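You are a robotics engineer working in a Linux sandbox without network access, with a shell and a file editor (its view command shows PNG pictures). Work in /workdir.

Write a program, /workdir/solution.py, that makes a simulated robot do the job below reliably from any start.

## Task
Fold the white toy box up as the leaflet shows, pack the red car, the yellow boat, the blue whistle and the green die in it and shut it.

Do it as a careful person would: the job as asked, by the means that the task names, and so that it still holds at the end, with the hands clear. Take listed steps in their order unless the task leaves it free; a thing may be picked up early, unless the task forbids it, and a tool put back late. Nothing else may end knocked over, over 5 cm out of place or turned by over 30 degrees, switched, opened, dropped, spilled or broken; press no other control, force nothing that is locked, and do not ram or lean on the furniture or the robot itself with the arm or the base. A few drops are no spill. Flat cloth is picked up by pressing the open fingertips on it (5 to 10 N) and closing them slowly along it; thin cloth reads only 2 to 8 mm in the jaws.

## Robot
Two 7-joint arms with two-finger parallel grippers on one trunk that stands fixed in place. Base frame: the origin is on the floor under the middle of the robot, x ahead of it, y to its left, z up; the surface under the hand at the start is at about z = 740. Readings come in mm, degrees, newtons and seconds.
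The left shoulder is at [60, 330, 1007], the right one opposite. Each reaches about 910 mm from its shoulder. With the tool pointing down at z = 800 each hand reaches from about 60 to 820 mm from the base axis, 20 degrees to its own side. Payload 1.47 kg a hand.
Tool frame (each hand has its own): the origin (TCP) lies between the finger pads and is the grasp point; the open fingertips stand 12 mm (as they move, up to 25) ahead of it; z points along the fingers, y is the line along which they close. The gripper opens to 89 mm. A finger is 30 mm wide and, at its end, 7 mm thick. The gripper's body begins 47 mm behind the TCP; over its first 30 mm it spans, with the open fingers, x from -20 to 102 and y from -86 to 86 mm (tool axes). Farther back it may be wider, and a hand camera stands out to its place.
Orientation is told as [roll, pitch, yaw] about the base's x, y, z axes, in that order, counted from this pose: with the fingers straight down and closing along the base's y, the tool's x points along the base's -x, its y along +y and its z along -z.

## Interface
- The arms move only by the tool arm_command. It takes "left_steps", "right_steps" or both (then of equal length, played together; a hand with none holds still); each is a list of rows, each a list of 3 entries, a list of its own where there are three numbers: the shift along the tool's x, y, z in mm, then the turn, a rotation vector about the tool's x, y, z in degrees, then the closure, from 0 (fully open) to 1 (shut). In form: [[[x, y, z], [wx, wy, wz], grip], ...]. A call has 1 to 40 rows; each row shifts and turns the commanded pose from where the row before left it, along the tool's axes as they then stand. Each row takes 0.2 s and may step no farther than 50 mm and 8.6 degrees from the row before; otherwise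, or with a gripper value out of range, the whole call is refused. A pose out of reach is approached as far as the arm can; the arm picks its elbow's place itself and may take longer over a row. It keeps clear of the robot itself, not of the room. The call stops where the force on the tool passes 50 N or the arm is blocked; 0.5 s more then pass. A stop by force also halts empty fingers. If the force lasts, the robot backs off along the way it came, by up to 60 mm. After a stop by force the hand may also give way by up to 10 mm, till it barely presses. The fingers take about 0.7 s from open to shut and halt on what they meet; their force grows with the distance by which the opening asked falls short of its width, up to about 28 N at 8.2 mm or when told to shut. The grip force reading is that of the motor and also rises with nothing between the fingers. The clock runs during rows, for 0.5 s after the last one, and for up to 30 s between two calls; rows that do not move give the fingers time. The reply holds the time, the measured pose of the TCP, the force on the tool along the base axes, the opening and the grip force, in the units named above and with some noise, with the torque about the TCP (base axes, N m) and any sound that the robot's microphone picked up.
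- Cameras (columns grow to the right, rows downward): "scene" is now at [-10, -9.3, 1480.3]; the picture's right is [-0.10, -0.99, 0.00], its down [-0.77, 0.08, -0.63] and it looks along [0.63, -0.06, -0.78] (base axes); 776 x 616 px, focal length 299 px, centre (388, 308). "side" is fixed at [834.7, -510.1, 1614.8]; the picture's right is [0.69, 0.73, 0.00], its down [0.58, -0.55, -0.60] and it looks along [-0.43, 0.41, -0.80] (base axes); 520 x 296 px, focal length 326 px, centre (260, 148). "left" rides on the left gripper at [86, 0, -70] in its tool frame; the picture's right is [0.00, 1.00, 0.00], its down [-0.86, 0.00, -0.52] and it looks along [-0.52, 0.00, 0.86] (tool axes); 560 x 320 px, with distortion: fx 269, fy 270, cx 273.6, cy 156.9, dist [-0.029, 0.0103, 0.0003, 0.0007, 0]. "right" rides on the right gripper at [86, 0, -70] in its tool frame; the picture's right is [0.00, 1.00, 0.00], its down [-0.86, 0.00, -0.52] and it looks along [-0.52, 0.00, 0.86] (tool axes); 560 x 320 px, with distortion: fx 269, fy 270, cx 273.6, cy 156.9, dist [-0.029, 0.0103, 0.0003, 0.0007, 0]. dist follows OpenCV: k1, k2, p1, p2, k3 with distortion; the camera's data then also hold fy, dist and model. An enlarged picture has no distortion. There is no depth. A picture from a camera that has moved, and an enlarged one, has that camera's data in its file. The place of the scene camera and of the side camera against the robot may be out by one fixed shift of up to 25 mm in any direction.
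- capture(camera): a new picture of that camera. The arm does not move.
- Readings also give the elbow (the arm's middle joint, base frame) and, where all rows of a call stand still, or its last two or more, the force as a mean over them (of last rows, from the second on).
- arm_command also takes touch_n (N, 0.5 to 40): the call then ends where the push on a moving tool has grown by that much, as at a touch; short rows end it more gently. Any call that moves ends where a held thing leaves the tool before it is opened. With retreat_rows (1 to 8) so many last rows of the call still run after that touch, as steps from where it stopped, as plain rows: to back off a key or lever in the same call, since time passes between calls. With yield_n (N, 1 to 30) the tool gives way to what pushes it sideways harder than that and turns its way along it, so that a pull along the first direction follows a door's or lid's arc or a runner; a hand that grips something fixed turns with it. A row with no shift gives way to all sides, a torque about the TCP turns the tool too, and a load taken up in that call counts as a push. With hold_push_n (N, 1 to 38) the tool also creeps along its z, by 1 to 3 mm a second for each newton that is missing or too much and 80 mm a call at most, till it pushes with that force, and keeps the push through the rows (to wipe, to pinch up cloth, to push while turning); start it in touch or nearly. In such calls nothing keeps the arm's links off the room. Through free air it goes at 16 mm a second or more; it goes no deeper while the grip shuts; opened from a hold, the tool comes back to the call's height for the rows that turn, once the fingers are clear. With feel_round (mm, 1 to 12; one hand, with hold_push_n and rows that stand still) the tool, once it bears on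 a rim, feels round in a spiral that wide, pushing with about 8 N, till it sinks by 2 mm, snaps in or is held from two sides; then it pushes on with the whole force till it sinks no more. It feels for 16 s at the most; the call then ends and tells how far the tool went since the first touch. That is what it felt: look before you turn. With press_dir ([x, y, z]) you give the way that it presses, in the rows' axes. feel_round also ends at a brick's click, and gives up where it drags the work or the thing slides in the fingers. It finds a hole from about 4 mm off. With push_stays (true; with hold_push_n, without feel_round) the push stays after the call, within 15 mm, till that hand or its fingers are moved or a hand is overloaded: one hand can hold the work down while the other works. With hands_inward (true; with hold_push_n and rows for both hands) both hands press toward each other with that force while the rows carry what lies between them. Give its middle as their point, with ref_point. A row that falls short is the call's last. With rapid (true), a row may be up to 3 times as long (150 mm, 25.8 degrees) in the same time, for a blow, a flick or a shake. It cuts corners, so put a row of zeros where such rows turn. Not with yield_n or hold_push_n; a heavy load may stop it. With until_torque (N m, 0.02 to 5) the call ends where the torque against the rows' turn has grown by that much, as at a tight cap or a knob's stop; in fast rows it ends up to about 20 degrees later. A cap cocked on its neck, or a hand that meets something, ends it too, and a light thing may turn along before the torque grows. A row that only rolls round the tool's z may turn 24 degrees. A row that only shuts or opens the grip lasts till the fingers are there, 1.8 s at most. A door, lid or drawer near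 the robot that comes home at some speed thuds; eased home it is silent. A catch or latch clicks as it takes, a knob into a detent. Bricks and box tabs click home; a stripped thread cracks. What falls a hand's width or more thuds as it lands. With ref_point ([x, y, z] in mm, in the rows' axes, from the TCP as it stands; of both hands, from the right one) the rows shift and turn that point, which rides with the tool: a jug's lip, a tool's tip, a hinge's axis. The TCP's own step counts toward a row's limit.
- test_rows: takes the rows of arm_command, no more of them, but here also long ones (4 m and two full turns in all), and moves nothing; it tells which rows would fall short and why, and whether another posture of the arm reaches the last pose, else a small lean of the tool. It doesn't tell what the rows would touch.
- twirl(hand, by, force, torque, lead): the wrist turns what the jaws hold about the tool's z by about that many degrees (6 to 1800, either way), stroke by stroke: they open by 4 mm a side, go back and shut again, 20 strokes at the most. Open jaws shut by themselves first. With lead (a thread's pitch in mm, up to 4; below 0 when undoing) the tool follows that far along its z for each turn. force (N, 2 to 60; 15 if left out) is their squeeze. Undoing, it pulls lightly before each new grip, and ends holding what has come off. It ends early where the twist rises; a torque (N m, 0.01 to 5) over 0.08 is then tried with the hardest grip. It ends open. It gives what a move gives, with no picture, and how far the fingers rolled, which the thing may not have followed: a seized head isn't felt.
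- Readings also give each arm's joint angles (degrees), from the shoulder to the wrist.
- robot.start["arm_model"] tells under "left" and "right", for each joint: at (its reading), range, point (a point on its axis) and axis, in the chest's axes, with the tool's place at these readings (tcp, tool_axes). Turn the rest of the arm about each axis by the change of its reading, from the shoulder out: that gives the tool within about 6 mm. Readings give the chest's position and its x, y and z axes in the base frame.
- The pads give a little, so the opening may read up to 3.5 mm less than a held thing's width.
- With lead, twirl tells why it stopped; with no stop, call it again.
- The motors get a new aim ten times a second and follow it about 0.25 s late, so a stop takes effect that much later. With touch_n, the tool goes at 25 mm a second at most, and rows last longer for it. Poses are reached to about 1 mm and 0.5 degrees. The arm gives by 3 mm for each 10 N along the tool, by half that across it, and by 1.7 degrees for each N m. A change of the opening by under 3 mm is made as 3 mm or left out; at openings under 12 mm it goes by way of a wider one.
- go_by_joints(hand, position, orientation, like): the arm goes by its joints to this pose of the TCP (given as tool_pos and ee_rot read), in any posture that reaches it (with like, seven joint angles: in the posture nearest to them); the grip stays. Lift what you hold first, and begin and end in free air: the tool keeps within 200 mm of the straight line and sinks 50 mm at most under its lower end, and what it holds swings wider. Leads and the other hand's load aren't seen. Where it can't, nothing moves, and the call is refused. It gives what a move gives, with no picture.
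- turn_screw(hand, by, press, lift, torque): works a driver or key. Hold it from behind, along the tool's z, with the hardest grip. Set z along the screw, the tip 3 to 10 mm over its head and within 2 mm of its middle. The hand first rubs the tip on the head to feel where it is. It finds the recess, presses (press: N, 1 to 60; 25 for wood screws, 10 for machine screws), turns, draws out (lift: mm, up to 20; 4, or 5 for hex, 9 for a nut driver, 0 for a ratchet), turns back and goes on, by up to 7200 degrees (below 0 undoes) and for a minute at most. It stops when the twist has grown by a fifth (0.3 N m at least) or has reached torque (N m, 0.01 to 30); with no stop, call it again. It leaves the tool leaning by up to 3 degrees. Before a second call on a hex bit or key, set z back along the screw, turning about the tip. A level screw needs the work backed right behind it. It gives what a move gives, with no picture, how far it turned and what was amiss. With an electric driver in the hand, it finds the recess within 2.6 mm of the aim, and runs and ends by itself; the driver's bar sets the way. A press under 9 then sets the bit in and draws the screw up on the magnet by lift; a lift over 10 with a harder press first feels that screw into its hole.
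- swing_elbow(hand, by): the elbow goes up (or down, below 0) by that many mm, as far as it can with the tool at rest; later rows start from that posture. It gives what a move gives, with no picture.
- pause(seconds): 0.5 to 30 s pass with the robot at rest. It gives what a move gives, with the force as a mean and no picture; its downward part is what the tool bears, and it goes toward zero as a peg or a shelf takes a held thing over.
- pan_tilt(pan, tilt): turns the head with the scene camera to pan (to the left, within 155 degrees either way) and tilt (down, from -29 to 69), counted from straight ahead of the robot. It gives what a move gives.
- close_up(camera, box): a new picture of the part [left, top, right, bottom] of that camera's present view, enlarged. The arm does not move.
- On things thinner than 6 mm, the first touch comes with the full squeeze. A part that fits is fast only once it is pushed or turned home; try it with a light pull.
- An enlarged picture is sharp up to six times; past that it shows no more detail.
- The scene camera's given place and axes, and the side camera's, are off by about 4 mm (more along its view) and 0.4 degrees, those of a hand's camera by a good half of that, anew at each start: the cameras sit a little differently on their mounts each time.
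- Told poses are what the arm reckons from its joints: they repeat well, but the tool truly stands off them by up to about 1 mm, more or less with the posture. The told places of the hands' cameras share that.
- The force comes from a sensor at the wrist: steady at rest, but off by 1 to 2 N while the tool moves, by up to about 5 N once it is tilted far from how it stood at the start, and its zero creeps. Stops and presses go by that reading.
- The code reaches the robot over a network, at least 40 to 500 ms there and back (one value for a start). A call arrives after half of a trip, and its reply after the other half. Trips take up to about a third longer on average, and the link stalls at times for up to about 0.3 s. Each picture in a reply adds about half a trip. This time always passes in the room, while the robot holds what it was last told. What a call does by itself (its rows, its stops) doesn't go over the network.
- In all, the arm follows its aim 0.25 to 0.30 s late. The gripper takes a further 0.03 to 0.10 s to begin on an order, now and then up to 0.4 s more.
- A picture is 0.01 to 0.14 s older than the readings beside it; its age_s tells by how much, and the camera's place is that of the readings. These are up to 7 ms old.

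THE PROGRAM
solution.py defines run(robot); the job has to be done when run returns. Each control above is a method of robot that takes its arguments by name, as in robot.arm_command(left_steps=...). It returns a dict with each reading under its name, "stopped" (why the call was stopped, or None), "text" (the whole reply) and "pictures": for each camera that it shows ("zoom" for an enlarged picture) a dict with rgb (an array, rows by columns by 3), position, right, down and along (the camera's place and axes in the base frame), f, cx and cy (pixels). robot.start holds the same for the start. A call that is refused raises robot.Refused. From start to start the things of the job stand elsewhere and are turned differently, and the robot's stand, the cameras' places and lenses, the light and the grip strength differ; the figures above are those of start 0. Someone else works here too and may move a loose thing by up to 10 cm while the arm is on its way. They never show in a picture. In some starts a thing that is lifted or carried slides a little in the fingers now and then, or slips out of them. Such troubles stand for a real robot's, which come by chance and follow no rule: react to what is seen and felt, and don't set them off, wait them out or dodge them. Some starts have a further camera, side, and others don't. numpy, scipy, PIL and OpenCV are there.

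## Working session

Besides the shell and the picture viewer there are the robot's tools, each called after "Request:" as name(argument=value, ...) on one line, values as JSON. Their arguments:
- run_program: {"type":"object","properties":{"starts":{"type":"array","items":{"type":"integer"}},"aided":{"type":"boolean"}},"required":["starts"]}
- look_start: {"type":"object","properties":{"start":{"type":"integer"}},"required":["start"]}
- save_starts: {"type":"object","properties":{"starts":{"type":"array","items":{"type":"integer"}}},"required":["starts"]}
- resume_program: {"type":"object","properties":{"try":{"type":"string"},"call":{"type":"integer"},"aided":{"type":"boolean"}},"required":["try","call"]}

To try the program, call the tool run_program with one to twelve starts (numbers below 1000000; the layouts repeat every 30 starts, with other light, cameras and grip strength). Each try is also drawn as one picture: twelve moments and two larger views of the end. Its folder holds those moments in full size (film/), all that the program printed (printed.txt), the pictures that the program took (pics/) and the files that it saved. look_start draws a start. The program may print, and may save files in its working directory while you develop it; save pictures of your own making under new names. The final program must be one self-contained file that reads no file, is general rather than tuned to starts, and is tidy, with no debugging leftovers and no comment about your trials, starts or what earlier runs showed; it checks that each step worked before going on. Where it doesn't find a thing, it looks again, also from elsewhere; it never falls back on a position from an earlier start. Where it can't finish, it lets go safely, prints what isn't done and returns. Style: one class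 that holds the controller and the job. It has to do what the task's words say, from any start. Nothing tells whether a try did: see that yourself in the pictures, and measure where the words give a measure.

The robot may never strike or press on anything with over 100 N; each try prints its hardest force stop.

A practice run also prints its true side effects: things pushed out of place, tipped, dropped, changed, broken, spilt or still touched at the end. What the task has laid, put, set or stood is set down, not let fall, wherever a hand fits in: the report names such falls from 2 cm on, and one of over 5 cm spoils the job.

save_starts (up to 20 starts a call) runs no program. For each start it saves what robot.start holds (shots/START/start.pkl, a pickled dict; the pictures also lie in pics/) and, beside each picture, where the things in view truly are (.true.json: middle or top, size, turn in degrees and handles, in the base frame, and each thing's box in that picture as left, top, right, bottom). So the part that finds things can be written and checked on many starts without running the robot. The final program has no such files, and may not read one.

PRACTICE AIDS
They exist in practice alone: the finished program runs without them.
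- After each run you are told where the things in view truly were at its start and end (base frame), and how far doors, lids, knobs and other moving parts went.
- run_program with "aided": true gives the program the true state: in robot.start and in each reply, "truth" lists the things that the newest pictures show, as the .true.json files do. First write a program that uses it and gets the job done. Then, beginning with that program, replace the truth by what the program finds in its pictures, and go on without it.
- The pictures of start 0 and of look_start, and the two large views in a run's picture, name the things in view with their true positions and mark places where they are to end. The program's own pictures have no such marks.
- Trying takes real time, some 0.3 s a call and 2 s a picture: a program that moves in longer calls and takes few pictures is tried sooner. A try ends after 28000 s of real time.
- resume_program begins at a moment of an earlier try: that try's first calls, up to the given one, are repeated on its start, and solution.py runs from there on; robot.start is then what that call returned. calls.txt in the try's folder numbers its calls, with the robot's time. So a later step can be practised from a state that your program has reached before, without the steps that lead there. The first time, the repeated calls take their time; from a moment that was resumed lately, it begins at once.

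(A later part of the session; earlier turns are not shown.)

```bash
cd /workdir && sed -n 1,520p dev/job.py
```

```text
import re

import cv2
import numpy as np
from scipy.spatial.transform import Rotation

UP = np.array([0.0, 0.0, 1.0])
DOWNWARD = np.diag([-1.0, 1.0, -1.0])
HANDS = ("left", "right")
OPEN = 89.0
FINGER = 15.0
PRY = 11.5
SHOULDER = {"left": np.array([60.0, 330.0, 1007.0]), "right": np.array([60.0, -330.0, 1007.0])}


# The blank, in mm from the middle of its floor: across it, and along it toward the lid.
# Each panel has its parent and its outline; the outline begins with the crease.
PANELS = {
    "floor": (None, [(-86, 72), (86, 72), (86, -72), (-86, -72)]),
    "front wall": ("floor", [(-86.5, -72), (86.5, -72), (86.5, -124.1), (-86.5, -124.1)]),
    "wall top": ("front wall", [(-86, -124.1), (86, -124.1), (86, -128.9), (-86, -128.9)]),
    "inner wall": ("wall top", [(-84, -128.9), (84, -128.9), (81, -180.5), (-81, -180.5)]),
    "back wall": (None, [(-86, 72), (86, 72), (86, 124.1), (-86, 124.1)]),
    "lid": ("back wall", [(-83.3, 124.1), (83.3, 124.1), (83.3, 261.1), (-83.3, 261.1)]),
    "flap": ("lid", [(-78.5, 261.1), (78.5, 261.1), (66.5, 305.5), (-66.5, 305.5)]),
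}
SIDES = {"near": -1, "far": 1}
PANELS.update({
    side + name: (parent.replace("*", side), [(sign * a, b) for a, b in outline])
    for side, sign in SIDES.items() for name, parent, outline in [
        (" side", "floor", [(86, -70.5), (86, 70.5), (138.3, 70.5), (138.3, -70.5)]),
        (" front ear", "* side", [(88, -69.7), (137, -69.7), (137, -110), (127, -130), (88, -130)]),
        (" back ear", "* side", [(88, 69.7), (137, 69.7), (137, 106.5), (127, 126.5), (88, 126.5)]),
        (" wing", "lid", [(82.5, 257), (82.5, 129), (100, 136), (114, 154), (127.5, 178), (127.5, 239)])]})
# Each toy's length, width and height, its hue from and to, and its place in the box.
TOYS = {"red car": ((52, 28, 19), (-15, 14), (32, -26)), "yellow boat": ((55, 26, 20), (39, 68), (-32, -22)),
        "blue whistle": ((48, 24, 17), (175, 230), (32, 33)), "green die": ((20, 20, 20), (75, 135), (-32, 38))}
POSE = {"x": 30.0, "y": 30.0, "yaw": 10.0}
MOUNT = ("dx", "dy", "dz", "rx", "ry", "rz")


def unit(v):
    v = np.asarray(v, float)
    return v / np.linalg.norm(v)


def turn(axis, degrees):
    return Rotation.from_rotvec(unit(axis) * np.radians(degrees)).as_matrix()


def cos(degrees):
    return np.cos(np.radians(degrees))


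def sin(degrees):
    return np.sin(np.radians(degrees))


def heading(v):
    return np.degrees(np.arctan2(v[1], v[0]))


def tool_frame(camera, toward=None, lean=0.0):
    """Fingers down, hand camera on the side `camera`, wrist leaning `toward`."""
    x = unit([camera[0], camera[1], 0.0])
    frame = np.column_stack([x, np.cross(-UP, x), -UP])
    return frame if not lean else turn(np.cross(UP, toward), lean) @ frame


def tip_reach(width):
    """How far the fingertips stand ahead of the TCP at this opening."""
    return np.sqrt(55.0 ** 2 - (width / 2 - 8.2) ** 2) - 30.8


def project(picture, points):
    """Pixel of each base-frame point."""
    rays = np.asarray(points, float) - picture["position"]
    depth = np.maximum(rays @ picture["along"], 1.0)
    x, y = rays @ picture["right"] / depth, rays @ picture["down"] / depth
    if picture.get("dist") is not None:
        k1, k2, p1, p2, k3 = picture["dist"]
        r2 = np.minimum(x * x + y * y, 2.0)
        gain = 1 + r2 * (k1 + r2 * (k2 + r2 * k3))
        x, y = x * gain + 2 * p1 * x * y + p2 * (r2 + 2 * x * x), y * gain + p1 * (r2 + 2 * y * y) + 2 * p2 * x * y
    return np.stack([picture["f"] * x + picture["cx"], picture.get("fy", picture["f"]) * y + picture["cy"]], -1)


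def sample(image, pixels):
    pixels = (pixels - 0.5).astype(np.float32)
    return cv2.remap(image, pixels[..., 0], pixels[..., 1], cv2.INTER_LINEAR)


def remounted(picture, model):
    """The picture with its camera shifted and turned by the model's mount errors."""
    errors = np.array([model.get(k, 0.0) for k in MOUNT])
    spin = Rotation.from_rotvec(errors[3:], degrees=True).as_matrix()
    return {**picture, "position": picture["position"] + errors[:3], **{k: spin @ picture[k] for k in ("right", "down", "along")}}


def hinge(outline, degrees):
    """The motion that folds a panel up about its crease."""
    start, end, beyond = (np.r_[corner, 0.0] for corner in outline[:3])
    axis = (end - start) * np.sign(np.cross(end - start, beyond - start)[2])
    motion = np.eye(4)
    motion[:3, :3] = cv2.Rodrigues(unit(axis) * np.radians(degrees))[0]
    motion[:3, 3] = start - motion[:3, :3] @ start
    return motion


def family(name):
    """A panel and all that hang on it."""
    return [name] + [panel for child, (parent, _) in PANELS.items() if parent == name for panel in family(child)]


def rim(outline):
    """Points round a panel, with the outward direction at each."""
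    corners = np.array(outline, float)
    points, normals = [], []
    for start, end in zip(corners, np.roll(corners, -1, 0)):
        count = int(np.linalg.norm(end - start) / 6)
        normal = unit([end[1] - start[1], start[0] - end[0]])
        points += [start + (end - start) * (i + 1) / (count + 1) for i in range(count)]
        normals += [normal * np.sign(normal @ (start - corners.mean(0)))] * count
    return np.array(points), np.array(normals)


class Trouble(Exception):
    """A step did not work."""


class Job:
    def __init__(self, robot):
        self.robot = robot
        self.state = dict(robot.start)
        self.table = 740.0
        self.pressed = {}
        self.mount = {}
        self.gains = {}
        self.toys = {}
        self.clicks = 0
        self.box = {"x": 500.0, "y": 0.0, "yaw": 90.0, **dict.fromkeys(PANELS, 0.0)}
        rims = [rim(outline) for _, outline in PANELS.values()]
        self.rim_point, self.rim_normal = (np.vstack(part) for part in zip(*rims))
        self.rim_panel = np.concatenate([[i] * len(points) for i, (points, _) in enumerate(rims)])
        self.aim = {h: self.pose(h) for h in HANDS}
        self.width = {h: float(np.clip(self.state[h + "_gripper_width"], 0, OPEN)) for h in HANDS}

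    # ------------------------------------------------------------ motion
    def call(self, control, **arguments):
        try:
            reply = getattr(self.robot, control)(**arguments)
        except self.robot.Refused as refusal:
            raise Trouble("%s was refused: %s" % (control, refusal))
        self.state.update(reply)
        self.clicks += str(reply.get("heard")).count("click")
        if reply.get("stopped"):
            self.aim = {hand: self.pose(hand) for hand in HANDS}
            self.pressed = dict.fromkeys(self.pressed, np.zeros(3))
        return reply

    def pose(self, hand):
        angles = Rotation.from_euler("xyz", self.state[hand + "_ee_rot"], degrees=True)
        return np.array(self.state[hand + "_tool_pos"], float), angles.as_matrix() @ DOWNWARD

    def force(self, hand):
        return np.array(self.state[hand + "_force"], float)

    def tip(self, hand):
        place, frame = self.pose(hand)
        return place + frame[:, 2] * tip_reach(self.state[hand + "_gripper_width"])

    def split(self, hand, frame):
        """A tool frame as (lean vector, heading of the camera), clear of the wrist's dead angle."""
        axis = np.cross(-UP, frame[:, 2])
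        size = np.linalg.norm(axis)
        lean = axis / max(size, 1e-9) * np.arctan2(size, -frame[2, 2])
        azimuth = heading(Rotation.from_rotvec(-lean).apply(frame[:, 0]))
        dead = 160.0 if hand == "left" else 200.0
        return np.r_[lean, (azimuth - dead) % 360 + dead - 360]

    def rows(self, hand, way, speed):
        """Rows through waypoints (fingertip place, frame, opening), the waypoint of each row, and the last pose."""
        (place, frame), width = self.aim[hand], self.width[hand]
        rows, legs = [], []
        for leg, (goal, goal_frame, goal_width) in enumerate(way):
            start, start_width = place + frame[:, 2] * tip_reach(width), width
            a, b = self.split(hand, frame), self.split(hand, goal_frame)
            swing = np.degrees(np.linalg.norm(b[:3] - a[:3])) + abs(b[3] - a[3])
            count = int(np.ceil(max(np.linalg.norm(goal - start) / (0.2 * speed), abs(goal_width - width) / (0.2 * speed),
                                    swing / min(8.0, 0.2 * speed), 1.0)))
            for share in np.arange(1, count + 1) / count:
                c = a + (b - a) * share
                new_frame = Rotation.from_rotvec(c[:3]).as_matrix() @ tool_frame([cos(c[3]), sin(c[3])])
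                width = start_width + (goal_width - start_width) * share
                new_place = start + (goal - start) * share - new_frame[:, 2] * tip_reach(width)
                rows.append([(frame.T @ (new_place - place)).tolist(),
                             Rotation.from_matrix(frame.T @ new_frame).as_rotvec(degrees=True).tolist(),
                             float(np.clip(1 - width / OPEN, 0, 1))])
                legs.append(leg)
                place, frame = new_place, new_frame
        return rows, legs, (place, frame)

    def move(self, hand, *way, speed=200.0, loose=8.0, **options):
        """Go through waypoints, also when something slides out of the fingers on the way.

        Returns whether a touch ended the move; any other stop, or a miss by over `loose` mm, is trouble."""
        for _ in range(5):
            rows, legs, end = self.rows(hand, way, speed)
            for first in range(0, len(rows), 40):
                stop = self.call("arm_command", **{hand + "_steps": rows[first:first + 40]}, **options)["stopped"]
                if stop:
                    break
            row = re.search(r"row (\d+)", stop or "")
            done = min(first + int(row[1]), len(rows)) - 1 if row else len(rows) - 1
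            self.width[hand] = OPEN * (1 - rows[done][2])
            if not stop or "left the tool" not in stop:
                break
            way = way[legs[done]:]
        miss = np.linalg.norm(self.pose(hand)[0] - end[0])
        if not stop and miss <= loose:
            self.aim[hand] = end
            return False
        self.settle(hand)
        if stop and "touch_n" in options:
            return True
        raise Trouble("the %s hand did not get there: %s" % (hand, stop or "%.0f mm short" % miss))

    def aimed(self, hand):
        place, frame = self.aim[hand]
        return place + frame[:, 2] * tip_reach(self.width[hand]), frame, self.width[hand]

    def shift(self, hand, by, **options):
        tip, frame, width = self.aimed(hand)
        return self.move(hand, (tip + by, frame, width), **options)

    def settle(self, hand):
        """Take the measured pose of an unloaded hand as its aim."""
        self.aim[hand] = self.pose(hand)

    def jaws(self, hand, width):
        self.width[hand] = width
        self.call("arm_command", **{hand + "_steps": [[[0, 0, 0], [0, 0, 0], 1 - width / OPEN]]})
        return self.state[hand + "_gripper_width"]

    def push(self, hand, direction, newtons, steps, **options):
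        """Force-controlled push along `direction` while the tool makes these steps."""
        frame = self.aim[hand][1]
        grip = 1 - self.width[hand] / OPEN
        rows = [[(frame.T @ step).tolist(), [0, 0, 0], grip] for step in steps]
        reply = self.call("arm_command", **{hand + "_steps": rows}, hold_push_n=newtons,
                          press_dir=(frame.T @ direction).tolist(), **options)
        self.aim[hand] = (self.pose(hand)[0], frame)
        return reply

    def rise(self, hand):
        """Go up clear of the box. Returns the height that is clear of it."""
        level = self.box_top() + 85
        if self.aimed(hand)[0][2] < level - 5:
            self.shift(hand, (level - self.aimed(hand)[0][2]) * UP, loose=100)
        return level

    def fly(self, hand, tip, frame):
        """Go through free air by the joints, which leaves the elbow up and not swung out."""
        place = tip - frame[:, 2] * tip_reach(self.width[hand])
        side, arm = np.sign(SHOULDER[hand][1]), heading(place - 250 * frame[:, 2] - SHOULDER[hand])
        reply = self.call("go_by_joints", hand=hand, position=place.tolist(),
                          orientation=Rotation.from_matrix(frame @ DOWNWARD).as_euler("xyz", degrees=True).tolist(),
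                          like=[-side * arm, 0.0, 0.0, 100.0, 0.0, 75.0, side * (self.split(hand, frame)[3] - arm)])
        self.settle(hand)
        if reply["stopped"]:
            raise Trouble("the %s hand did not get there: %s" % (hand, reply["stopped"]))

    def travel(self, hand, goal, frame, width):
        """Up, across the box and down to a fingertip place, slowing as it comes near."""
        over = np.r_[goal[:2], max(self.rise(hand), goal[2])]
        self.fly(hand, over, self.within_reach(hand, over, frame))
        way = [(goal + height * UP, frame, width) for height in (50, 14, 4, 0) if goal[2] + height <= over[2]]
        self.move(hand, (*self.aimed(hand)[:2], width), *way)

    def within_reach(self, hand, tip, frame):
        """The frame, leant as far as needed to reach the tip with the wrist no farther out than the shoulder."""
        side = np.sign(SHOULDER[hand][1])
        for _ in range(22):
            wrist = tip - 271 * frame[:, 2] - SHOULDER[hand]
            if np.linalg.norm(wrist) > 705:
                frame = turn(np.cross(UP, SHOULDER[hand] - tip), 2) @ frame
            elif side * wrist[1] > 5:
                frame = turn([side, 0, 0], 2) @ frame
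        return frame

    def nearest_hand(self, place):
        return min(HANDS, key=lambda hand: np.linalg.norm(place[:2] - SHOULDER[hand][:2]))

    def elbow_out(self, hand):
        """How far the elbow stands outside the upright plane through shoulder and wrist."""
        place, frame = self.pose(hand)
        normal = unit(np.cross(UP, place - 250 * frame[:, 2] - SHOULDER[hand]))
        return (np.array(self.state[hand + "_elbow"]) - SHOULDER[hand]) @ normal * (1 if hand == "left" else -1)

    def tuck_elbow(self, hand):
        if self.elbow_out(hand) > 20:
            self.call("swing_elbow", hand=hand, by=150)

    def withdraw(self, hand):
        """Stop pressing, rise and park the arm out of the scene camera's way."""
        if hand in self.pressed:
            self.let_up(hand)
        park = np.array([400.0, SHOULDER[hand][1] * 0.95, self.table + 280])
        if np.linalg.norm(self.tip(hand) - park) > 20:
            self.rise(hand)
            self.fly(hand, park, tool_frame([1, 0]))

    def wait(self, seconds):
        self.call("pause", seconds=seconds)

    # ------------------------------------------------------------ seeing the box
    def panel_frames(self, model):
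        """Each panel's motion from the flat drawing to the base frame."""
        along = np.array([cos(model["yaw"]), sin(model["yaw"]), 0.0])
        base = np.eye(4)
        base[:3] = np.column_stack([np.cross(along, UP) * np.sign(along[1]), along, UP, [model["x"], model["y"], self.table + 0.8]])
        frames = {None: base}
        for name, (parent, outline) in PANELS.items():
            frames[name] = frames[parent] @ hinge(outline, model[name])
        return np.array([frames[name] for name in PANELS])

    def behind_arms(self, picture, points):
        """Which points the arms hide from this camera."""
        eye = picture["position"]
        rays = points - eye
        lengths = np.linalg.norm(rays, axis=-1)
        hidden = np.zeros(points.shape[:-1], bool)
        for hand in HANDS:
            place, frame = self.pose(hand)
            elbow, wrist = np.array(self.state[hand + "_elbow"]), place - 250 * frame[:, 2]
            jaw = frame[:, 1] * self.state[hand + "_gripper_width"] / 2
            links = [(place + side * jaw + 8 * frame[:, 2], place + side * jaw - 45 * frame[:, 2], 22) for side in (-1, 1)]
            if picture["camera"] != hand:
                links += [(place - 70 * frame[:, 2], wrist, 60), (wrist, elbow, 75), (elbow, SHOULDER[hand], 80),
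                          (place + frame @ [86, 0, -70], place + frame @ [50, 0, -110], 30)]
            for start, end, radius in links:
                for ball in np.linspace(start, end, int(np.linalg.norm(end - start) / radius * 2) + 2) - eye:
                    depth = rays @ ball / lengths
                    hidden |= (ball @ ball - depth ** 2 < radius ** 2) & (depth > 0) & (depth < lengths)
        return hidden

    def panel_hits(self, frames, eye, points):
        """For each panel and point, how far beyond the point the ray from the eye meets the panel."""
        hits = []
        for frame, (_, outline) in zip(frames, PANELS.values()):
            start, rays = (eye - frame[:3, 3]) @ frame[:3, :3], (points - eye) @ frame[:3, :3]
            share = -start[2] / np.where(abs(rays[:, 2]) < 1e-6, 1e-6, rays[:, 2])
            corners = np.array(outline, float)
            edges, spots = np.roll(corners, -1, 0) - corners, (start + share[:, None] * rays)[:, None, :2] - corners
            turns = edges[:, 0] * spots[..., 1] - edges[:, 1] * spots[..., 0]
            inside = (turns > 0).all(1) | (turns < 0).all(1)
            hits.append(np.where(inside, (share - 1) * np.linalg.norm(rays, axis=1), np.inf))
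        return np.array(hits)

    def edges(self, picture, model, span):
        """Where the model's visible edges should be, and how the picture darkens across them within `span` mm."""
        view, frames = remounted(picture, model), self.panel_frames(model)
        eye, own = view["position"], frames[self.rim_panel]
        facing = np.einsum("ij,ij->i", eye - own[:, :3, 3], own[:, :3, 2])
        flat = np.column_stack([self.rim_point, 0.8 * np.sign(facing), np.ones(len(own))])
        points = np.einsum("ijk,ik->ij", own[:, :3], flat)
        outward = np.einsum("ijk,ik->ij", own[:, :3, :2], self.rim_normal)
        others = np.arange(len(PANELS))[:, None] != self.rim_panel
        covered = ((self.panel_hits(frames, eye, points - 2 * outward) < 0) & others).any(0)
        continued = ((self.panel_hits(frames, eye, points + 3 * outward) < 12) & others).any(0)
        pixels = project(view, points)
        normals = (project(view, points + np.cross(outward, own[:, :3, 2])) - pixels) @ [[0, -1], [1, 0]]
        normals *= np.sign(np.einsum("ij,ij->i", normals, project(view, points + outward) - pixels))[:, None]
        normals /= np.maximum(np.linalg.norm(normals, axis=1, keepdims=True), 1e-9)
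        inside = ((pixels > 6) & (pixels < np.array(picture["rgb"].shape[1::-1]) - 6)).all(1)
        seen = inside & ~covered & ~continued & ~self.behind_arms(view, points)
        if seen.sum() < 25:
            raise Trouble("the box is hidden")
        distance = np.linalg.norm(points[seen] - eye, axis=1).mean()
        scale = view["f"] / distance
        offsets = np.arange(-int(2 * span * scale) - 4, int(2 * span * scale) + 5) / 2
        profile = sample(picture["white"], pixels[seen, None] + offsets[:, None] * normals[seen, None])
        steps = (profile[:, :-6] - profile[:, 6:]) / (np.maximum(profile[:, :-6], profile[:, 6:]).clip(0) + 40)
        steps = np.where(points[seen, 2:] > self.table + 12, np.maximum(steps, -0.8 * steps), steps)
        best = np.argmax(steps * (1 - 0.5 * (offsets[3:-3] / offsets[-3]) ** 2), axis=1)
        peak = np.maximum(steps - 0.5 * steps[np.arange(len(best)), best, None], 0) * (abs(np.arange(steps.shape[1]) - best[:, None]) < 5)
        return {"panel": self.rim_panel[seen], "flat": flat[seen], "pixel": pixels[seen], "normal": normals[seen], "scale": scale,
                "offset": peak @ offsets[3:-3] / (peak.sum(1) + 1e-9), "strength": np.clip(steps.max(1) / 0.3 - 0.2, 0, 1),
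                "evidence": (np.minimum(steps.max(1), 0.6) - 0.12) @ np.clip(5 * abs(facing[seen]) / distance, 0.4, 1)}

    def fit(self, picture, model, free, spans=(10, 7, 4, 3, 2, 2)):
        """Adjust the `free` values of the model (name: how far it may be off) to the edges in the picture."""
        names, spread = list(free), np.array(list(free.values()))
        model, first = dict(model), np.array([model.get(name, 0.0) for name in free])
        values = first.copy()
        for span in spans:
            edges = self.edges(picture, model, span)

            def across_edges(trial):
                points = np.einsum("ijk,ik->ij", self.panel_frames(trial)[edges["panel"], :3], edges["flat"])
                return np.einsum("ij,ij->i", project(remounted(picture, trial), points) - edges["pixel"], edges["normal"])

            slopes = np.column_stack([across_edges({**model, name: value + 0.05}) / 0.05 for name, value in zip(names, values)])
            step = np.zeros(len(names))
            for tolerance in span * edges["scale"] * np.array([1, 0.5, 0.3, 0.2, 0.2]):
                weights = edges["strength"] / (1 + ((edges["offset"] - slopes @ step) / tolerance) ** 2) / tolerance ** 2 / 8
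                step = np.linalg.solve((slopes.T * weights) @ slopes + np.diag(spread ** -2.0),
                                       (slopes.T * weights) @ edges["offset"] + (first - values) / spread ** 2)
            values = values + step
            model.update(zip(names, values))
        return model

    def support(self, picture, model):
        """The share of the model's visible edges that the picture bears out."""
        return self.edges(picture, model, 1.5)["strength"].mean()

    def ground(self, low, high, step, height=0.0):
        """A grid of points over the table; its rows run along x."""
        x, y = np.meshgrid(np.arange(low[0], high[0], step), np.arange(low[1], high[1], step), indexing="ij")
        return np.stack([x, y, np.full_like(x, self.table + height, float)], -1)

    def silhouette(self, model, eye, grid):
        """The part of the grid that the box covers or hides from the eye."""
        mask = np.zeros(grid.shape[:2], np.uint8)
        for frame, (_, outline) in zip(self.panel_frames(model), PANELS.values()):
            rays = np.array(outline) @ frame[:3, :2].T + frame[:3, 3] - eye
            cells = (eye + rays * (grid[0, 0, 2] - eye[2]) / rays[:, 2:] - grid[0, 0]) / (grid[1, 0, 0] - grid[0, 0, 0])
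            cv2.fillConvexPoly(mask, np.round(cells[:, 1::-1] * 16).astype(np.int32), 1, shift=4)
        return mask

    def search(self, picture, model, yaws):
        """The place and yaw at which the box, as now folded, best matches the white in the picture."""
        grid = self.ground((-150, -750), (1250, 750), 4.0)
        white = sample(picture["white"], project(picture, grid))
        white = np.clip(white / np.percentile(white, 97), 0, 1)
        white[self.behind_arms(picture, grid)] = 0.3
        middle, best = np.array([model["x"], model["y"]]), (-np.inf, model)
        for yaw in yaws:
            shape = self.silhouette({**model, "yaw": yaw}, picture["position"], self.ground(middle - 340, middle + 340, 4.0))
            outer, inner = cv2.dilate(shape, np.ones((7, 7))) - shape, shape - cv2.erode(shape, np.ones((7, 7)))
            scores = cv2.matchTemplate(white, (inner / inner.sum() - outer / outer.sum()).astype(np.float32), cv2.TM_CCORR)
            _, score, _, (column, row) = cv2.minMaxLoc(scores)
            if score > best[0]:
                best = score, {**model, "x": grid[row, column, 0] + 340, "y": grid[row, column, 1] + 340, "yaw": yaw}
        return best[1]

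    def prepared(self, picture, camera):
        """A picture with its camera's data as arrays, the known mount error taken out and a whiteness channel."""
        rgb = picture["rgb"].astype(np.float32)
        picture = {**picture, **{k: np.array(picture[k], float) for k in ("position", "right", "down", "along")}}
        picture.update(camera=camera, white=cv2.GaussianBlur(2 * rgb[..., 2] - rgb[..., 0], (0, 0), 0.7))
        return remounted(picture, self.mount) if camera == "scene" else picture

    def capture(self, camera):
        return self.prepared(self.call("capture", camera=camera)["pictures"][camera], camera)

    def close_up(self, points):
        """An enlarged scene picture that holds these points."""
        size = np.array(self.overview["rgb"].shape[1::-1])
        pixels = project(self.overview, points)
        half = size * np.clip((np.ptp(pixels, axis=0) / size).max() / 2, 1 / 12, 1 / 2)
        middle = np.clip((pixels.min(0) + pixels.max(0)) / 2, half, size - half)
        reply = self.call("close_up", camera="scene", box=np.r_[middle - half, middle + half].round().astype(int).tolist())
        return self.prepared(reply["pictures"]["zoom"], "scene")

    def corners(self, model):
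        return np.vstack([np.array(outline) @ frame[:3, :2].T + frame[:3, 3]
                          for frame, (_, outline) in zip(self.panel_frames(model), PANELS.values())])

    def box_top(self):
        return max(self.corners(self.box)[:, 2].max(), self.table + 55)

    def set_box(self, model):
        """`along` points from the front wall to the lid; `across` away from the robot."""
        self.box = model
        self.centre = np.array([model["x"], model["y"], self.table])
        self.along = np.array([cos(model["yaw"]), sin(model["yaw"]), 0.0])
        self.across = np.cross(self.along, UP) * np.sign(self.along[1])
        self.front_hand, self.lid_hand = HANDS if self.along[1] < 0 else HANDS[::-1]

    def at(self, a, b, z=0.0):
        return self.centre + a * self.across + b * self.along + z * UP

    def outward(self, hand):
        return self.along if hand == self.lid_hand else -self.along

    def box_picture(self, model):
        corners = self.corners(model)
        return self.close_up(np.vstack([corners + [45, 45, 0], corners - [45, 45, 0], corners + 90 * UP]))

    def follow(self, picture, model, moved):
        """The model fitted to the picture; the `moved` panels may stand at any angle."""
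        if moved:
            model = self.fit(picture, model, POSE, spans=(8, 4, 3))
        for name in moved:
            angles = np.arange(-46.0 if "ear" in name else -1.0, 125, 3)
            merits = [self.edges(picture, {**model, name: angle}, 1.5)["evidence"] - 0.02 * abs(angle - model[name]) for angle in angles]
            model = {**model, name: angles[np.argmax(merits)]}
        free = {name: 6.0 if name in moved else 1.5 for name in PANELS if name in moved or abs(model[name]) > 5}
        return self.fit(picture, model, {**POSE, **free}, spans=(4, 3, 2, 2) if moved else (10, 7, 4, 3, 2, 2))

    def likeliest(self, picture, model, names, guesses):
        """The best fit that begins at one of these sets of angles."""
        free = {**POSE, **dict.fromkeys(names, 12.0)}
        models = [self.fit(picture, {**model, **dict(zip(names, guess))}, free, spans=(20, 14, 10, 7, 4, 3, 2, 2)) for guess in guesses]
        return max(models, key=lambda model: self.support(picture, model))

    def locate(self, *moved, guesses=()):
        """Find the box again; it is sought all over the table if it is not where it was."""
        model = self.box
        for attempt in range(3):
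            picture = self.box_picture(model)
            model = self.likeliest(picture, model, moved, guesses) if guesses else self.follow(picture, model, moved)
            if self.support(picture, model) > 0.62:
                return self.set_box(model)
            if attempt == 1:
                for hand in HANDS:
                    self.withdraw(hand)
            whole = self.capture("scene")
            model = self.search(whole, self.box, self.box["yaw"] + np.arange(-45, 46, 3))
```

```bash
cd /workdir && sed -n 520,900p dev/job.py
```

```text
            model = self.search(whole, self.box, self.box["yaw"] + np.arange(-45, 46, 3))
            model = self.fit(whole, model, POSE, spans=(16, 10, 7, 5))
        raise Trouble("the box cannot be made out")

    # ------------------------------------------------------------ survey
    def survey(self):
        """Find the blank, feel the table's height and tie the scene camera to the arms."""
        for hand in HANDS:
            self.withdraw(hand)
        self.overview = self.capture("scene")
        model = self.search(self.overview, self.box, range(0, 360, 3))
        model = self.fit(self.overview, model, {**POSE, "dz": 20.0}, spans=(20, 14, 10, 7, 5))
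        self.mount = {"dz": model.pop("dz")}
        self.overview = remounted(self.overview, self.mount)
        self.set_box(model)
        self.locate()
        self.feel_table()
        for _ in range(3):
            self.locate()
            before = self.centre
            views = [view for hand in HANDS for view in self.hand_views(hand)]
            self.locate()
            if len(views) > 1 and np.linalg.norm(self.centre - before) < 2:
                break
        else:
            raise Trouble("the hand cameras do not find the blank")
        self.set_box({**self.box, **{key: np.mean([model[key] for _, model in views]) for key in POSE}})
        picture = self.box_picture(self.box)
        model = self.fit(picture, self.box, {"dx": 30.0, "dy": 30.0}, spans=(45, 35, 25, 16, 10))
        model = self.fit(picture, model, dict(zip(MOUNT, (15, 15, 15, 0.4, 0.4, 0.4))))
        self.mount = {key: self.mount.get(key, 0.0) + model[key] for key in MOUNT}
        self.overview = self.capture("scene")
        for picture in [self.overview] + [picture for picture, _ in views]:
            floor = np.array([[self.at(a, b, 2) for a in range(-70, 71, 10)] for b in range(-50, 110, 10)])
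            colours = sample(picture["rgb"], project(picture, floor)).reshape(-1, 3)
            self.gains[picture["camera"]] = 1 / np.percentile(colours, 70, axis=0).astype(np.float32)
        self.edge = self.find_edge()
        self.map_table()

    def feel_table(self):
        hand = self.nearest_hand(self.centre)
        self.travel(hand, self.at(-20, 20, 35), tool_frame([1, 0]), 0.0)
        if not self.shift(hand, -60 * UP, speed=25, touch_n=6):
            raise Trouble("the finger does not meet the blank")
        self.pressed[hand] = self.press(hand, 4)
        self.table = self.tip(hand)[2] - 1.6
        self.withdraw(hand)

    def hand_views(self, hand):
        """Two looks at the blank from opposite sides, in whose mean the hand camera's own error cancels."""
        over = self.at(-50, 60, 200)
        reach = over[:2] - SHOULDER[hand][:2]
        over[:2] -= unit(reach) * max(np.linalg.norm(reach) - 600, 0)
        views = []
        for side in (-1, 1):
            self.travel(hand, over, tool_frame([0, side]), 0.0)
            self.wait(0.5)
            picture = self.capture(hand)
            model = self.fit(picture, self.box, POSE, spans=(45, 35, 25, 16, 10, 7))
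            model = self.fit(picture, model, {**POSE, **dict(zip(MOUNT, (0.1, 0.1, 3, 0.25, 0.25, 0.01)))}, spans=(7, 5, 4, 3, 3))
            if self.support(picture, model) > 0.7:
                views.append((picture, model))
        self.withdraw(hand)
        return views if len(views) == 2 else []

    def colours(self, picture, grid):
        """Hue, saturation and brightness over the grid, with the card as white."""
        return cv2.cvtColor(sample(picture["rgb"], project(picture, grid)) * self.gains[picture["camera"]], cv2.COLOR_RGB2HSV)

    def table_colours(self, picture, grid):
        """The colours over the grid, the table's own colour, and where the blank lies."""
        colours = self.colours(picture, grid)
        card = self.silhouette(self.box, picture["position"], grid)
        around = (cv2.dilate(card, np.ones((21, 21))) > card) & (colours[..., 2] > 0.1)
        return colours, np.median(colours[around], axis=0), cv2.dilate(card, np.ones((5, 5)))

    def find_edge(self):
        """The x at which the table's colour begins."""
        grid = self.ground((50, -450), (self.centre[0] + 100, 450), 1.5)
        colours, table, card = self.table_colours(self.overview, grid)
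        likeness = np.clip(1 - np.linalg.norm((colours - table) / [25, 0.4, 0.4 * table[2]], axis=-1), 0, 1)
        rise = ((likeness[4:] - likeness[:-4]) * (1 - card[2:-2])).sum(1)
        return grid[np.argmax(np.convolve(rise, np.ones(3), "same")) + 2, 0, 0]

    def map_table(self):
        """Find the toys, and how far each spot of the table is from anything else."""
        self.grid = self.ground((100, -700), (1100, 700), 4.0)
        colours, table, card = self.table_colours(self.overview, self.grid)
        bare = (abs(colours - table)[..., :2] < [10, 0.18]).all(-1) & (colours[..., 2] > 0.5 * table[2])
        free = cv2.medianBlur(bare.astype(np.uint8), 5) | card
        self.toy_ground = free.copy()
        for name in TOYS:
            free[np.linalg.norm(self.grid - self.find_toy(name)[0], axis=-1) < 48] = 1
        row = np.searchsorted(self.grid[:, 0, 0], self.edge + 16)
        free[:row] = free[row]
        blocked = cv2.morphologyEx(1 - free, cv2.MORPH_OPEN, np.ones((3, 3)))
        self.room = 4 * cv2.distanceTransform(1 - blocked, cv2.DIST_L2, 5)

    def on_map(self, layer, places):
        cells = np.clip((np.asarray(places)[..., :2] - self.grid[0, 0, :2]) / 4, 0, np.array(layer.shape) - 1).round().astype(int)
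        return layer[cells[..., 0], cells[..., 1]]

    # ------------------------------------------------------------ toys
    def toy_blobs(self, picture, name, low, high, step):
        """Patches with a toy's colour, the likeliest first, as (misfit in size, middle, long axis)."""
        (length, width, height), (first, last), _ = TOYS[name]
        grid = self.ground(low, high, step, 0.6 * height)
        hue, saturation, value = cv2.split(self.colours(picture, grid))
        mask = ((hue - first) % 360 < last - first) & (saturation > (0.4 if first < 45 else 0.22)) & (value > 0.2)
        mask = cv2.morphologyEx(cv2.medianBlur(mask.astype(np.uint8), 3), cv2.MORPH_CLOSE, np.ones((int(7 / step) | 1,) * 2))
        blobs = []
        for contour in cv2.findContours(mask, cv2.RETR_EXTERNAL, cv2.CHAIN_APPROX_NONE)[0]:
            _, sides, angle = cv2.minAreaRect(contour)
            moments = cv2.moments(contour)
            if moments["m00"] < 4:
                continue
            angle += 90 * (sides[1] > sides[0])
            middle = np.r_[grid[0, 0, :2] + step * np.array([moments["m01"], moments["m10"]]) / moments["m00"], self.table]
            axis, ray = np.array([sin(angle), cos(angle), 0.0]), middle - picture["position"]
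            smear = 0.5 * height * abs(np.array([ray @ axis, ray @ np.cross(UP, axis)]) / ray[2])
            size = step * (np.sort(sides)[::-1] + 1)
            blobs.append((abs(np.log(size / (smear + [length, width]))).sum(), middle, axis))
        return sorted(blobs, key=lambda blob: blob[0])

    def sighting(self, picture, name, near, radius):
        """A toy's middle and long axis if the picture shows it within `radius` of a place."""
        blobs = self.toy_blobs(picture, name, near[:2] - radius, near[:2] + radius, 1.0)
        return blobs[0][1:] if blobs and blobs[0][0] < 0.65 else None

    def find_toy(self, name):
        """Seek a toy with the scene camera and, if that fails, with the hand cameras."""
        low, high = (self.edge - 10, -650), (1000, 650)
        blobs = [blob for blob in self.toy_blobs(self.capture("scene"), name, low, high, 2.0) if blob[0] < 2]
        among_things = cv2.blur(1.0 - self.toy_ground, (31, 31))
        for _, middle, _ in sorted(blobs, key=lambda blob: blob[0] + 3 * self.on_map(among_things, blob[1]))[:2]:
            picture = self.close_up(middle + 70 * np.array([[1, 1, 0], [1, -1, 0], [-1, 1, 0], [-1, -1, 0]]))
            if found := self.sighting(picture, name, middle, 60):
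                self.toys[name] = found
                return found
        for y in sorted((-300, -100, 100, 300), key=lambda y: abs(y - self.toys.get(name, [self.centre])[0][1])):
            over = np.array([self.edge + 280, y, self.table + 260])
            hand = self.nearest_hand(over)
            self.travel(hand, over, self.within_reach(hand, over, tool_frame([1, 0], [-1, 0, 0], 15)), 0.0)
            found = self.sighting(self.capture(hand), name, over, 300)
            self.withdraw(hand)
            if found:
                self.toys[name] = found
                return found
        raise Trouble("the %s is not to be seen" % name)

    def grip_on(self, hand, name):
        """The fingertip place and frame that take a toy by its width, clear of what is round it."""
        (length, width, _), (middle, axis) = TOYS[name][0], self.toys[name]
        others = [place for other, (place, _) in self.toys.items() if other != name]

        def trouble(camera):
            jaw = np.cross(UP, camera)
            body = np.maximum(45 - self.on_map(self.room, middle + np.array([45 * jaw, -45 * jaw, 90 * camera])), 0).sum()
            fingers = sum(max(42 - np.linalg.norm(middle + side * 30 * jaw - place), 0) for place in others for side in (-1, 1))
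            return body + fingers + 0.05 * abs(heading(camera)) + 100 * (abs(heading(camera)) > 130)

        camera = min((turn(UP, t) @ axis for t in range(0, 360, 90 if length == width else 180)), key=trouble)
        away = max((turn(UP, t)[:, 0] for t in range(90, 271, 15)), key=lambda way: self.on_map(self.room, middle + 50 * way))
        frame = tool_frame(camera, away, np.clip((100 - self.on_map(self.room, middle)) * 0.4, 0, 15))
        frame = self.within_reach(hand, middle + 60 * UP, frame)
        return middle + UP * (3 + FINGER * abs(frame[2, 0]) + (width / 2 + 10) * abs(frame[2, 1])), frame

    def pick(self, name):
        """Take a toy up. Returns the hand that holds it."""
        opening = TOYS[name][0][1] + 24.0
        hand = self.nearest_hand(self.find_toy(name)[0])
        for _ in range(3):
            tip, frame = self.grip_on(hand, name)
            self.travel(hand, tip - 90 * frame[:, 2], self.within_reach(hand, tip - 90 * frame[:, 2], frame), opening)
            found = self.sighting(self.capture(hand), name, tip, 150)
            if not found:
                raise Trouble("the hand camera does not show the " + name)
            self.toys[name] = found
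            if np.linalg.norm((found[0] - tip)[:2]) < 12:
                break
        tip, frame = self.grip_on(hand, name)
        self.move(hand, (tip - 60 * frame[:, 2], frame, opening), (tip - 28 * frame[:, 2], frame, opening), speed=120)
        if self.move(hand, (tip, frame, opening), speed=25, touch_n=7):
            raise Trouble("a finger met something beside the " + name)
        if self.jaws(hand, 0.0) < 10:
            raise Trouble("the fingers missed the " + name)
        return hand

    def carry(self, hand, stops, height, camera):
        """Carry a toy low by way of these places and set it down on the last."""
        tip, frame, _ = self.aimed(hand)
        level = self.table + height
        tips = [np.r_[stop[:2], level] for stop in stops]
        way = [(tip - frame[:, 2] * (level - tip[2]) / -frame[2, 2], frame, 0.0)]
        way += [(stop, self.within_reach(hand, stop, tool_frame(camera)), 0.0) for stop in tips]
        self.move(hand, *way, (stops[-1] + 22 * UP, way[-1][1], 0.0), speed=150)
        if self.state[hand + "_gripper_width"] < 10:
            raise Trouble("the toy slipped out")
        self.set_down(hand, stops[-1][2])

    def set_down(self, hand, surface):
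        self.shift(hand, UP * (surface - 1 - self.aimed(hand)[0][2]), speed=20, touch_n=4)
        self.jaws(hand, self.state[hand + "_gripper_width"] + 12)
        self.shift(hand, 85 * UP)

    def clear_away(self, name, crowding):
        """Move a toy that lies in the blank's way to the nearest free spot."""
        def attempt():
            hand = self.pick(name)
            spots, here = self.grid[::3, ::3].reshape(-1, 3), self.toys[name][0]
            lacks = [90 - self.on_map(crowding, spots), 95 - self.on_map(self.room, spots), self.edge + 70 - spots[:, 0],
                     abs(np.linalg.norm((spots - SHOULDER[hand])[:, :2], axis=1) - 480) - 200]
            lacks += [85 - np.linalg.norm(spots - place, axis=1) for other, (place, _) in self.toys.items() if other != name]
            spot = spots[np.argmin(np.linalg.norm(spots - here, axis=1) + 30 * np.maximum(lacks, 0).sum(0))]
            self.carry(hand, [spot], 50, self.aim[hand][1][:, 0])

        self.achieve("the %s is in the way" % name, attempt, lambda: self.on_map(crowding, self.find_toy(name)[0]) > 72, tries=6)

    def packed(self, name):
        offset = self.find_toy(name)[0] - self.centre
        return abs(offset @ self.across) < 70 and abs(offset @ self.along) < 58

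    def pack(self, name):
        def attempt():
            self.locate()
            hand = self.pick(name)
            a, b = TOYS[name][2]
            offset = self.toys[name][0] - self.centre
            stops = []
            if offset @ self.along > 40:
                stops = [self.at(155, 10)] if offset @ self.across > 155 else [self.at(155, 290), self.at(155, 10)]
                if offset @ self.across < 100 and offset @ self.along < 280:
                    stops.insert(0, self.at(offset @ self.across, 290))
            # Turning the camera toward the arm's own side draws the elbow in; the other way would swing it out.
            side = np.sign(SHOULDER[hand][1])
            camera = [0, side if side * self.split(hand, self.aim[hand][1])[3] > -45 else -side]
            self.carry(hand, stops + [self.at(a, b, 1.6)], 72, camera)

        self.achieve("the %s is not in the box" % name, attempt, lambda: self.packed(name), tries=6)

    # ------------------------------------------------------------ making room
    def work_place(self):
        """Where to fold: square to the robot, clear of the leaflet, the near wing well on or off the table."""
        y = -50 * np.sign(self.along[1])

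        def cost(x):
            far_side = [(x + 138, y + b * np.sign(self.along[1])) for b in range(-140, 261, 20)]
            depth = x - self.edge
            return abs(x - 500) + 10 * max(95 - self.on_map(self.room, far_side).min(), 0) + 1000 * (depth < 96 or 116 < depth < 148)

        return {"x": min(np.arange(self.edge, self.edge + 300, 2), key=cost), "y": y, "yaw": 90 * np.sign(self.along[1])}

    def slide_way(self, goal):
        """The box's poses on the way to the goal."""
        change = {key: goal[key] - self.box[key] for key in POSE}
        change["yaw"] = (change["yaw"] + 180) % 360 - 180
        return [{**self.box, **{key: self.box[key] + change[key] * share for key in POSE}} for share in np.linspace(0, 1, 9)]

    def make_room(self, goal):
        swept = np.bitwise_or.reduce([self.silhouette(model, 1e5 * UP, self.grid) for model in self.slide_way(goal)])
        crowding = 4 * cv2.distanceTransform(1 - swept, cv2.DIST_L2, 5)
        for name in TOYS:
            self.clear_away(name, crowding)

    def slide_box(self, tolerance=6):
        """Take the box by its near side wall and slide it to the work place."""
        goal = self.work_place()

        def attempt():
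            self.make_room(goal)
            self.locate()
            hand, lean = self.front_hand, -4.0
            tip, frame = self.at(-86 - 20 * sin(lean), 0, 21), tool_frame(self.outward(hand), -self.across, lean)
            self.travel(hand, tip, frame, 36.0)
            self.pinch(hand)
            way = []
            for model in self.slide_way(goal)[1:]:
                spin = turn(UP, model["yaw"] - self.box["yaw"])
                way.append(([model["x"], model["y"], self.table] + spin @ (tip - self.centre), spin @ frame, 0.0))
            self.move(hand, *way, speed=60)
            self.jaws(hand, 36.0)
            self.set_box(model)

        def done():
            self.locate()
            return np.linalg.norm(self.centre[:2] - [goal["x"], goal["y"]]) < tolerance and abs(self.along[0]) < 0.007 * tolerance

        self.achieve("the blank is not at the work place", attempt, done)

    # ------------------------------------------------------------ steps and their checks
    def recover(self, hand):
        """After a mishap: set down or release what is between the fingers and rise."""
        if hand in self.pressed:
            return self.let_up(hand)
        self.settle(hand)
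        opening = self.state[hand + "_gripper_width"]
        if self.width[hand] < 1 and opening > 12:
            self.set_down(hand, self.table)
        elif self.tip(hand)[2] < self.table + 150:
            self.jaws(hand, max(opening, 12.0))
            self.shift(hand, -60 * self.aim[hand][1][:, 2], speed=80, loose=60)

    def let_go(self):
        for hand in sorted(HANDS, key=lambda hand: hand in self.pressed):
            for action in (self.recover, self.withdraw):
                try:
                    action(hand)
                except Trouble as trouble:
                    print("While letting go:", trouble)

    def achieve(self, shortfall, attempt, done, tries=4):
        """Repeat an attempt till the look that follows it shows the step done."""
        for _ in range(tries):
            if done():
                return
            try:
                attempt()
            except Trouble as trouble:
                print("Trying again:", trouble)
                self.let_go()
            for hand in sorted(HANDS, key=lambda hand: hand in self.pressed):
                self.withdraw(hand)
        if not done():
            raise Trouble(shortfall)

    def crease(self, least, attempt, *names, loose=()):
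        """Fold till these panels stand at the `least` angle or more; the `loose` ones may move with them."""
        def done():
            self.locate(*names, *loose)
            return min(self.box[name] for name in names) >= least

        self.achieve("the %s will not stay up" % " or ".join(names), attempt, done, tries=5)

    # ------------------------------------------------------------ folding moves
    def yielding(self, hand, place):
        """The shift of the aim that adds one newton of downward push, and no sideways one."""
        arm = place - SHOULDER[hand]
        reach = np.linalg.norm(arm[:2])
        return -UP * 0.15 + 1.5e-6 * reach * (arm[2] * np.r_[arm[:2], 0] / reach - reach * UP)

    def press(self, hand, newtons):
        """Press straight down from just above a surface; returns the shift of the aim."""
        idle, tip = self.force(hand)[2], self.aimed(hand)[0]
        step = self.yielding(hand, tip)
        self.move(hand, (tip - 3 * UP, *self.aimed(hand)[1:]),
                  (tip - 3 * UP + step * newtons, *self.aimed(hand)[1:]), speed=30, loose=45)
        for _ in range(2):
            missing = newtons - (self.force(hand)[2] - idle)
            if abs(missing) > 2 + 0.05 * newtons:
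                self.shift(hand, step * np.clip(missing, -12, 12), speed=30, loose=45)
        return self.aimed(hand)[0] - tip

    def hold_down(self, hand, a, b, lean=25.0, newtons=36.0):
        """Pin the box with a fingertip, and see that it still lies where it was seen."""
        for _ in range(3):
            before, tip = self.centre, self.at(a, b, 5 + 7 * sin(lean))
            self.travel(hand, tip, self.within_reach(hand, tip, tool_frame(self.across, self.outward(hand), lean)), 0.0)
            self.pressed[hand] = self.press(hand, newtons)
            self.locate()
            if hand in self.pressed and np.linalg.norm(self.centre - before) < 8:
                return
            self.withdraw(hand)
        raise Trouble("the box does not lie still")

    def pinch(self, hand):
        if self.jaws(hand, 0.0) < 0.8:
            raise Trouble("the fingers missed the card")

    def let_up(self, hand):
        tip, frame, width = self.aimed(hand)
        tip = tip - self.pressed.pop(hand)
        self.move(hand, (tip, frame, width), (tip + 15 * UP, frame, width), speed=60, loose=40)
        self.settle(hand)

    def lift_edge(self, hand, crease, inward, length, frame, angle):
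        """Push on the free edge of a low panel and rise with it, so that it buckles up to about 43 degrees."""
        start = crease - inward * (length * cos(angle) + FINGER + 4) + max(length * sin(angle) - 7, 3) * UP
        self.travel(hand, start, frame, 0.0)
        for _ in range(4):
            idle = self.force(hand)
            if angle < 10:
```

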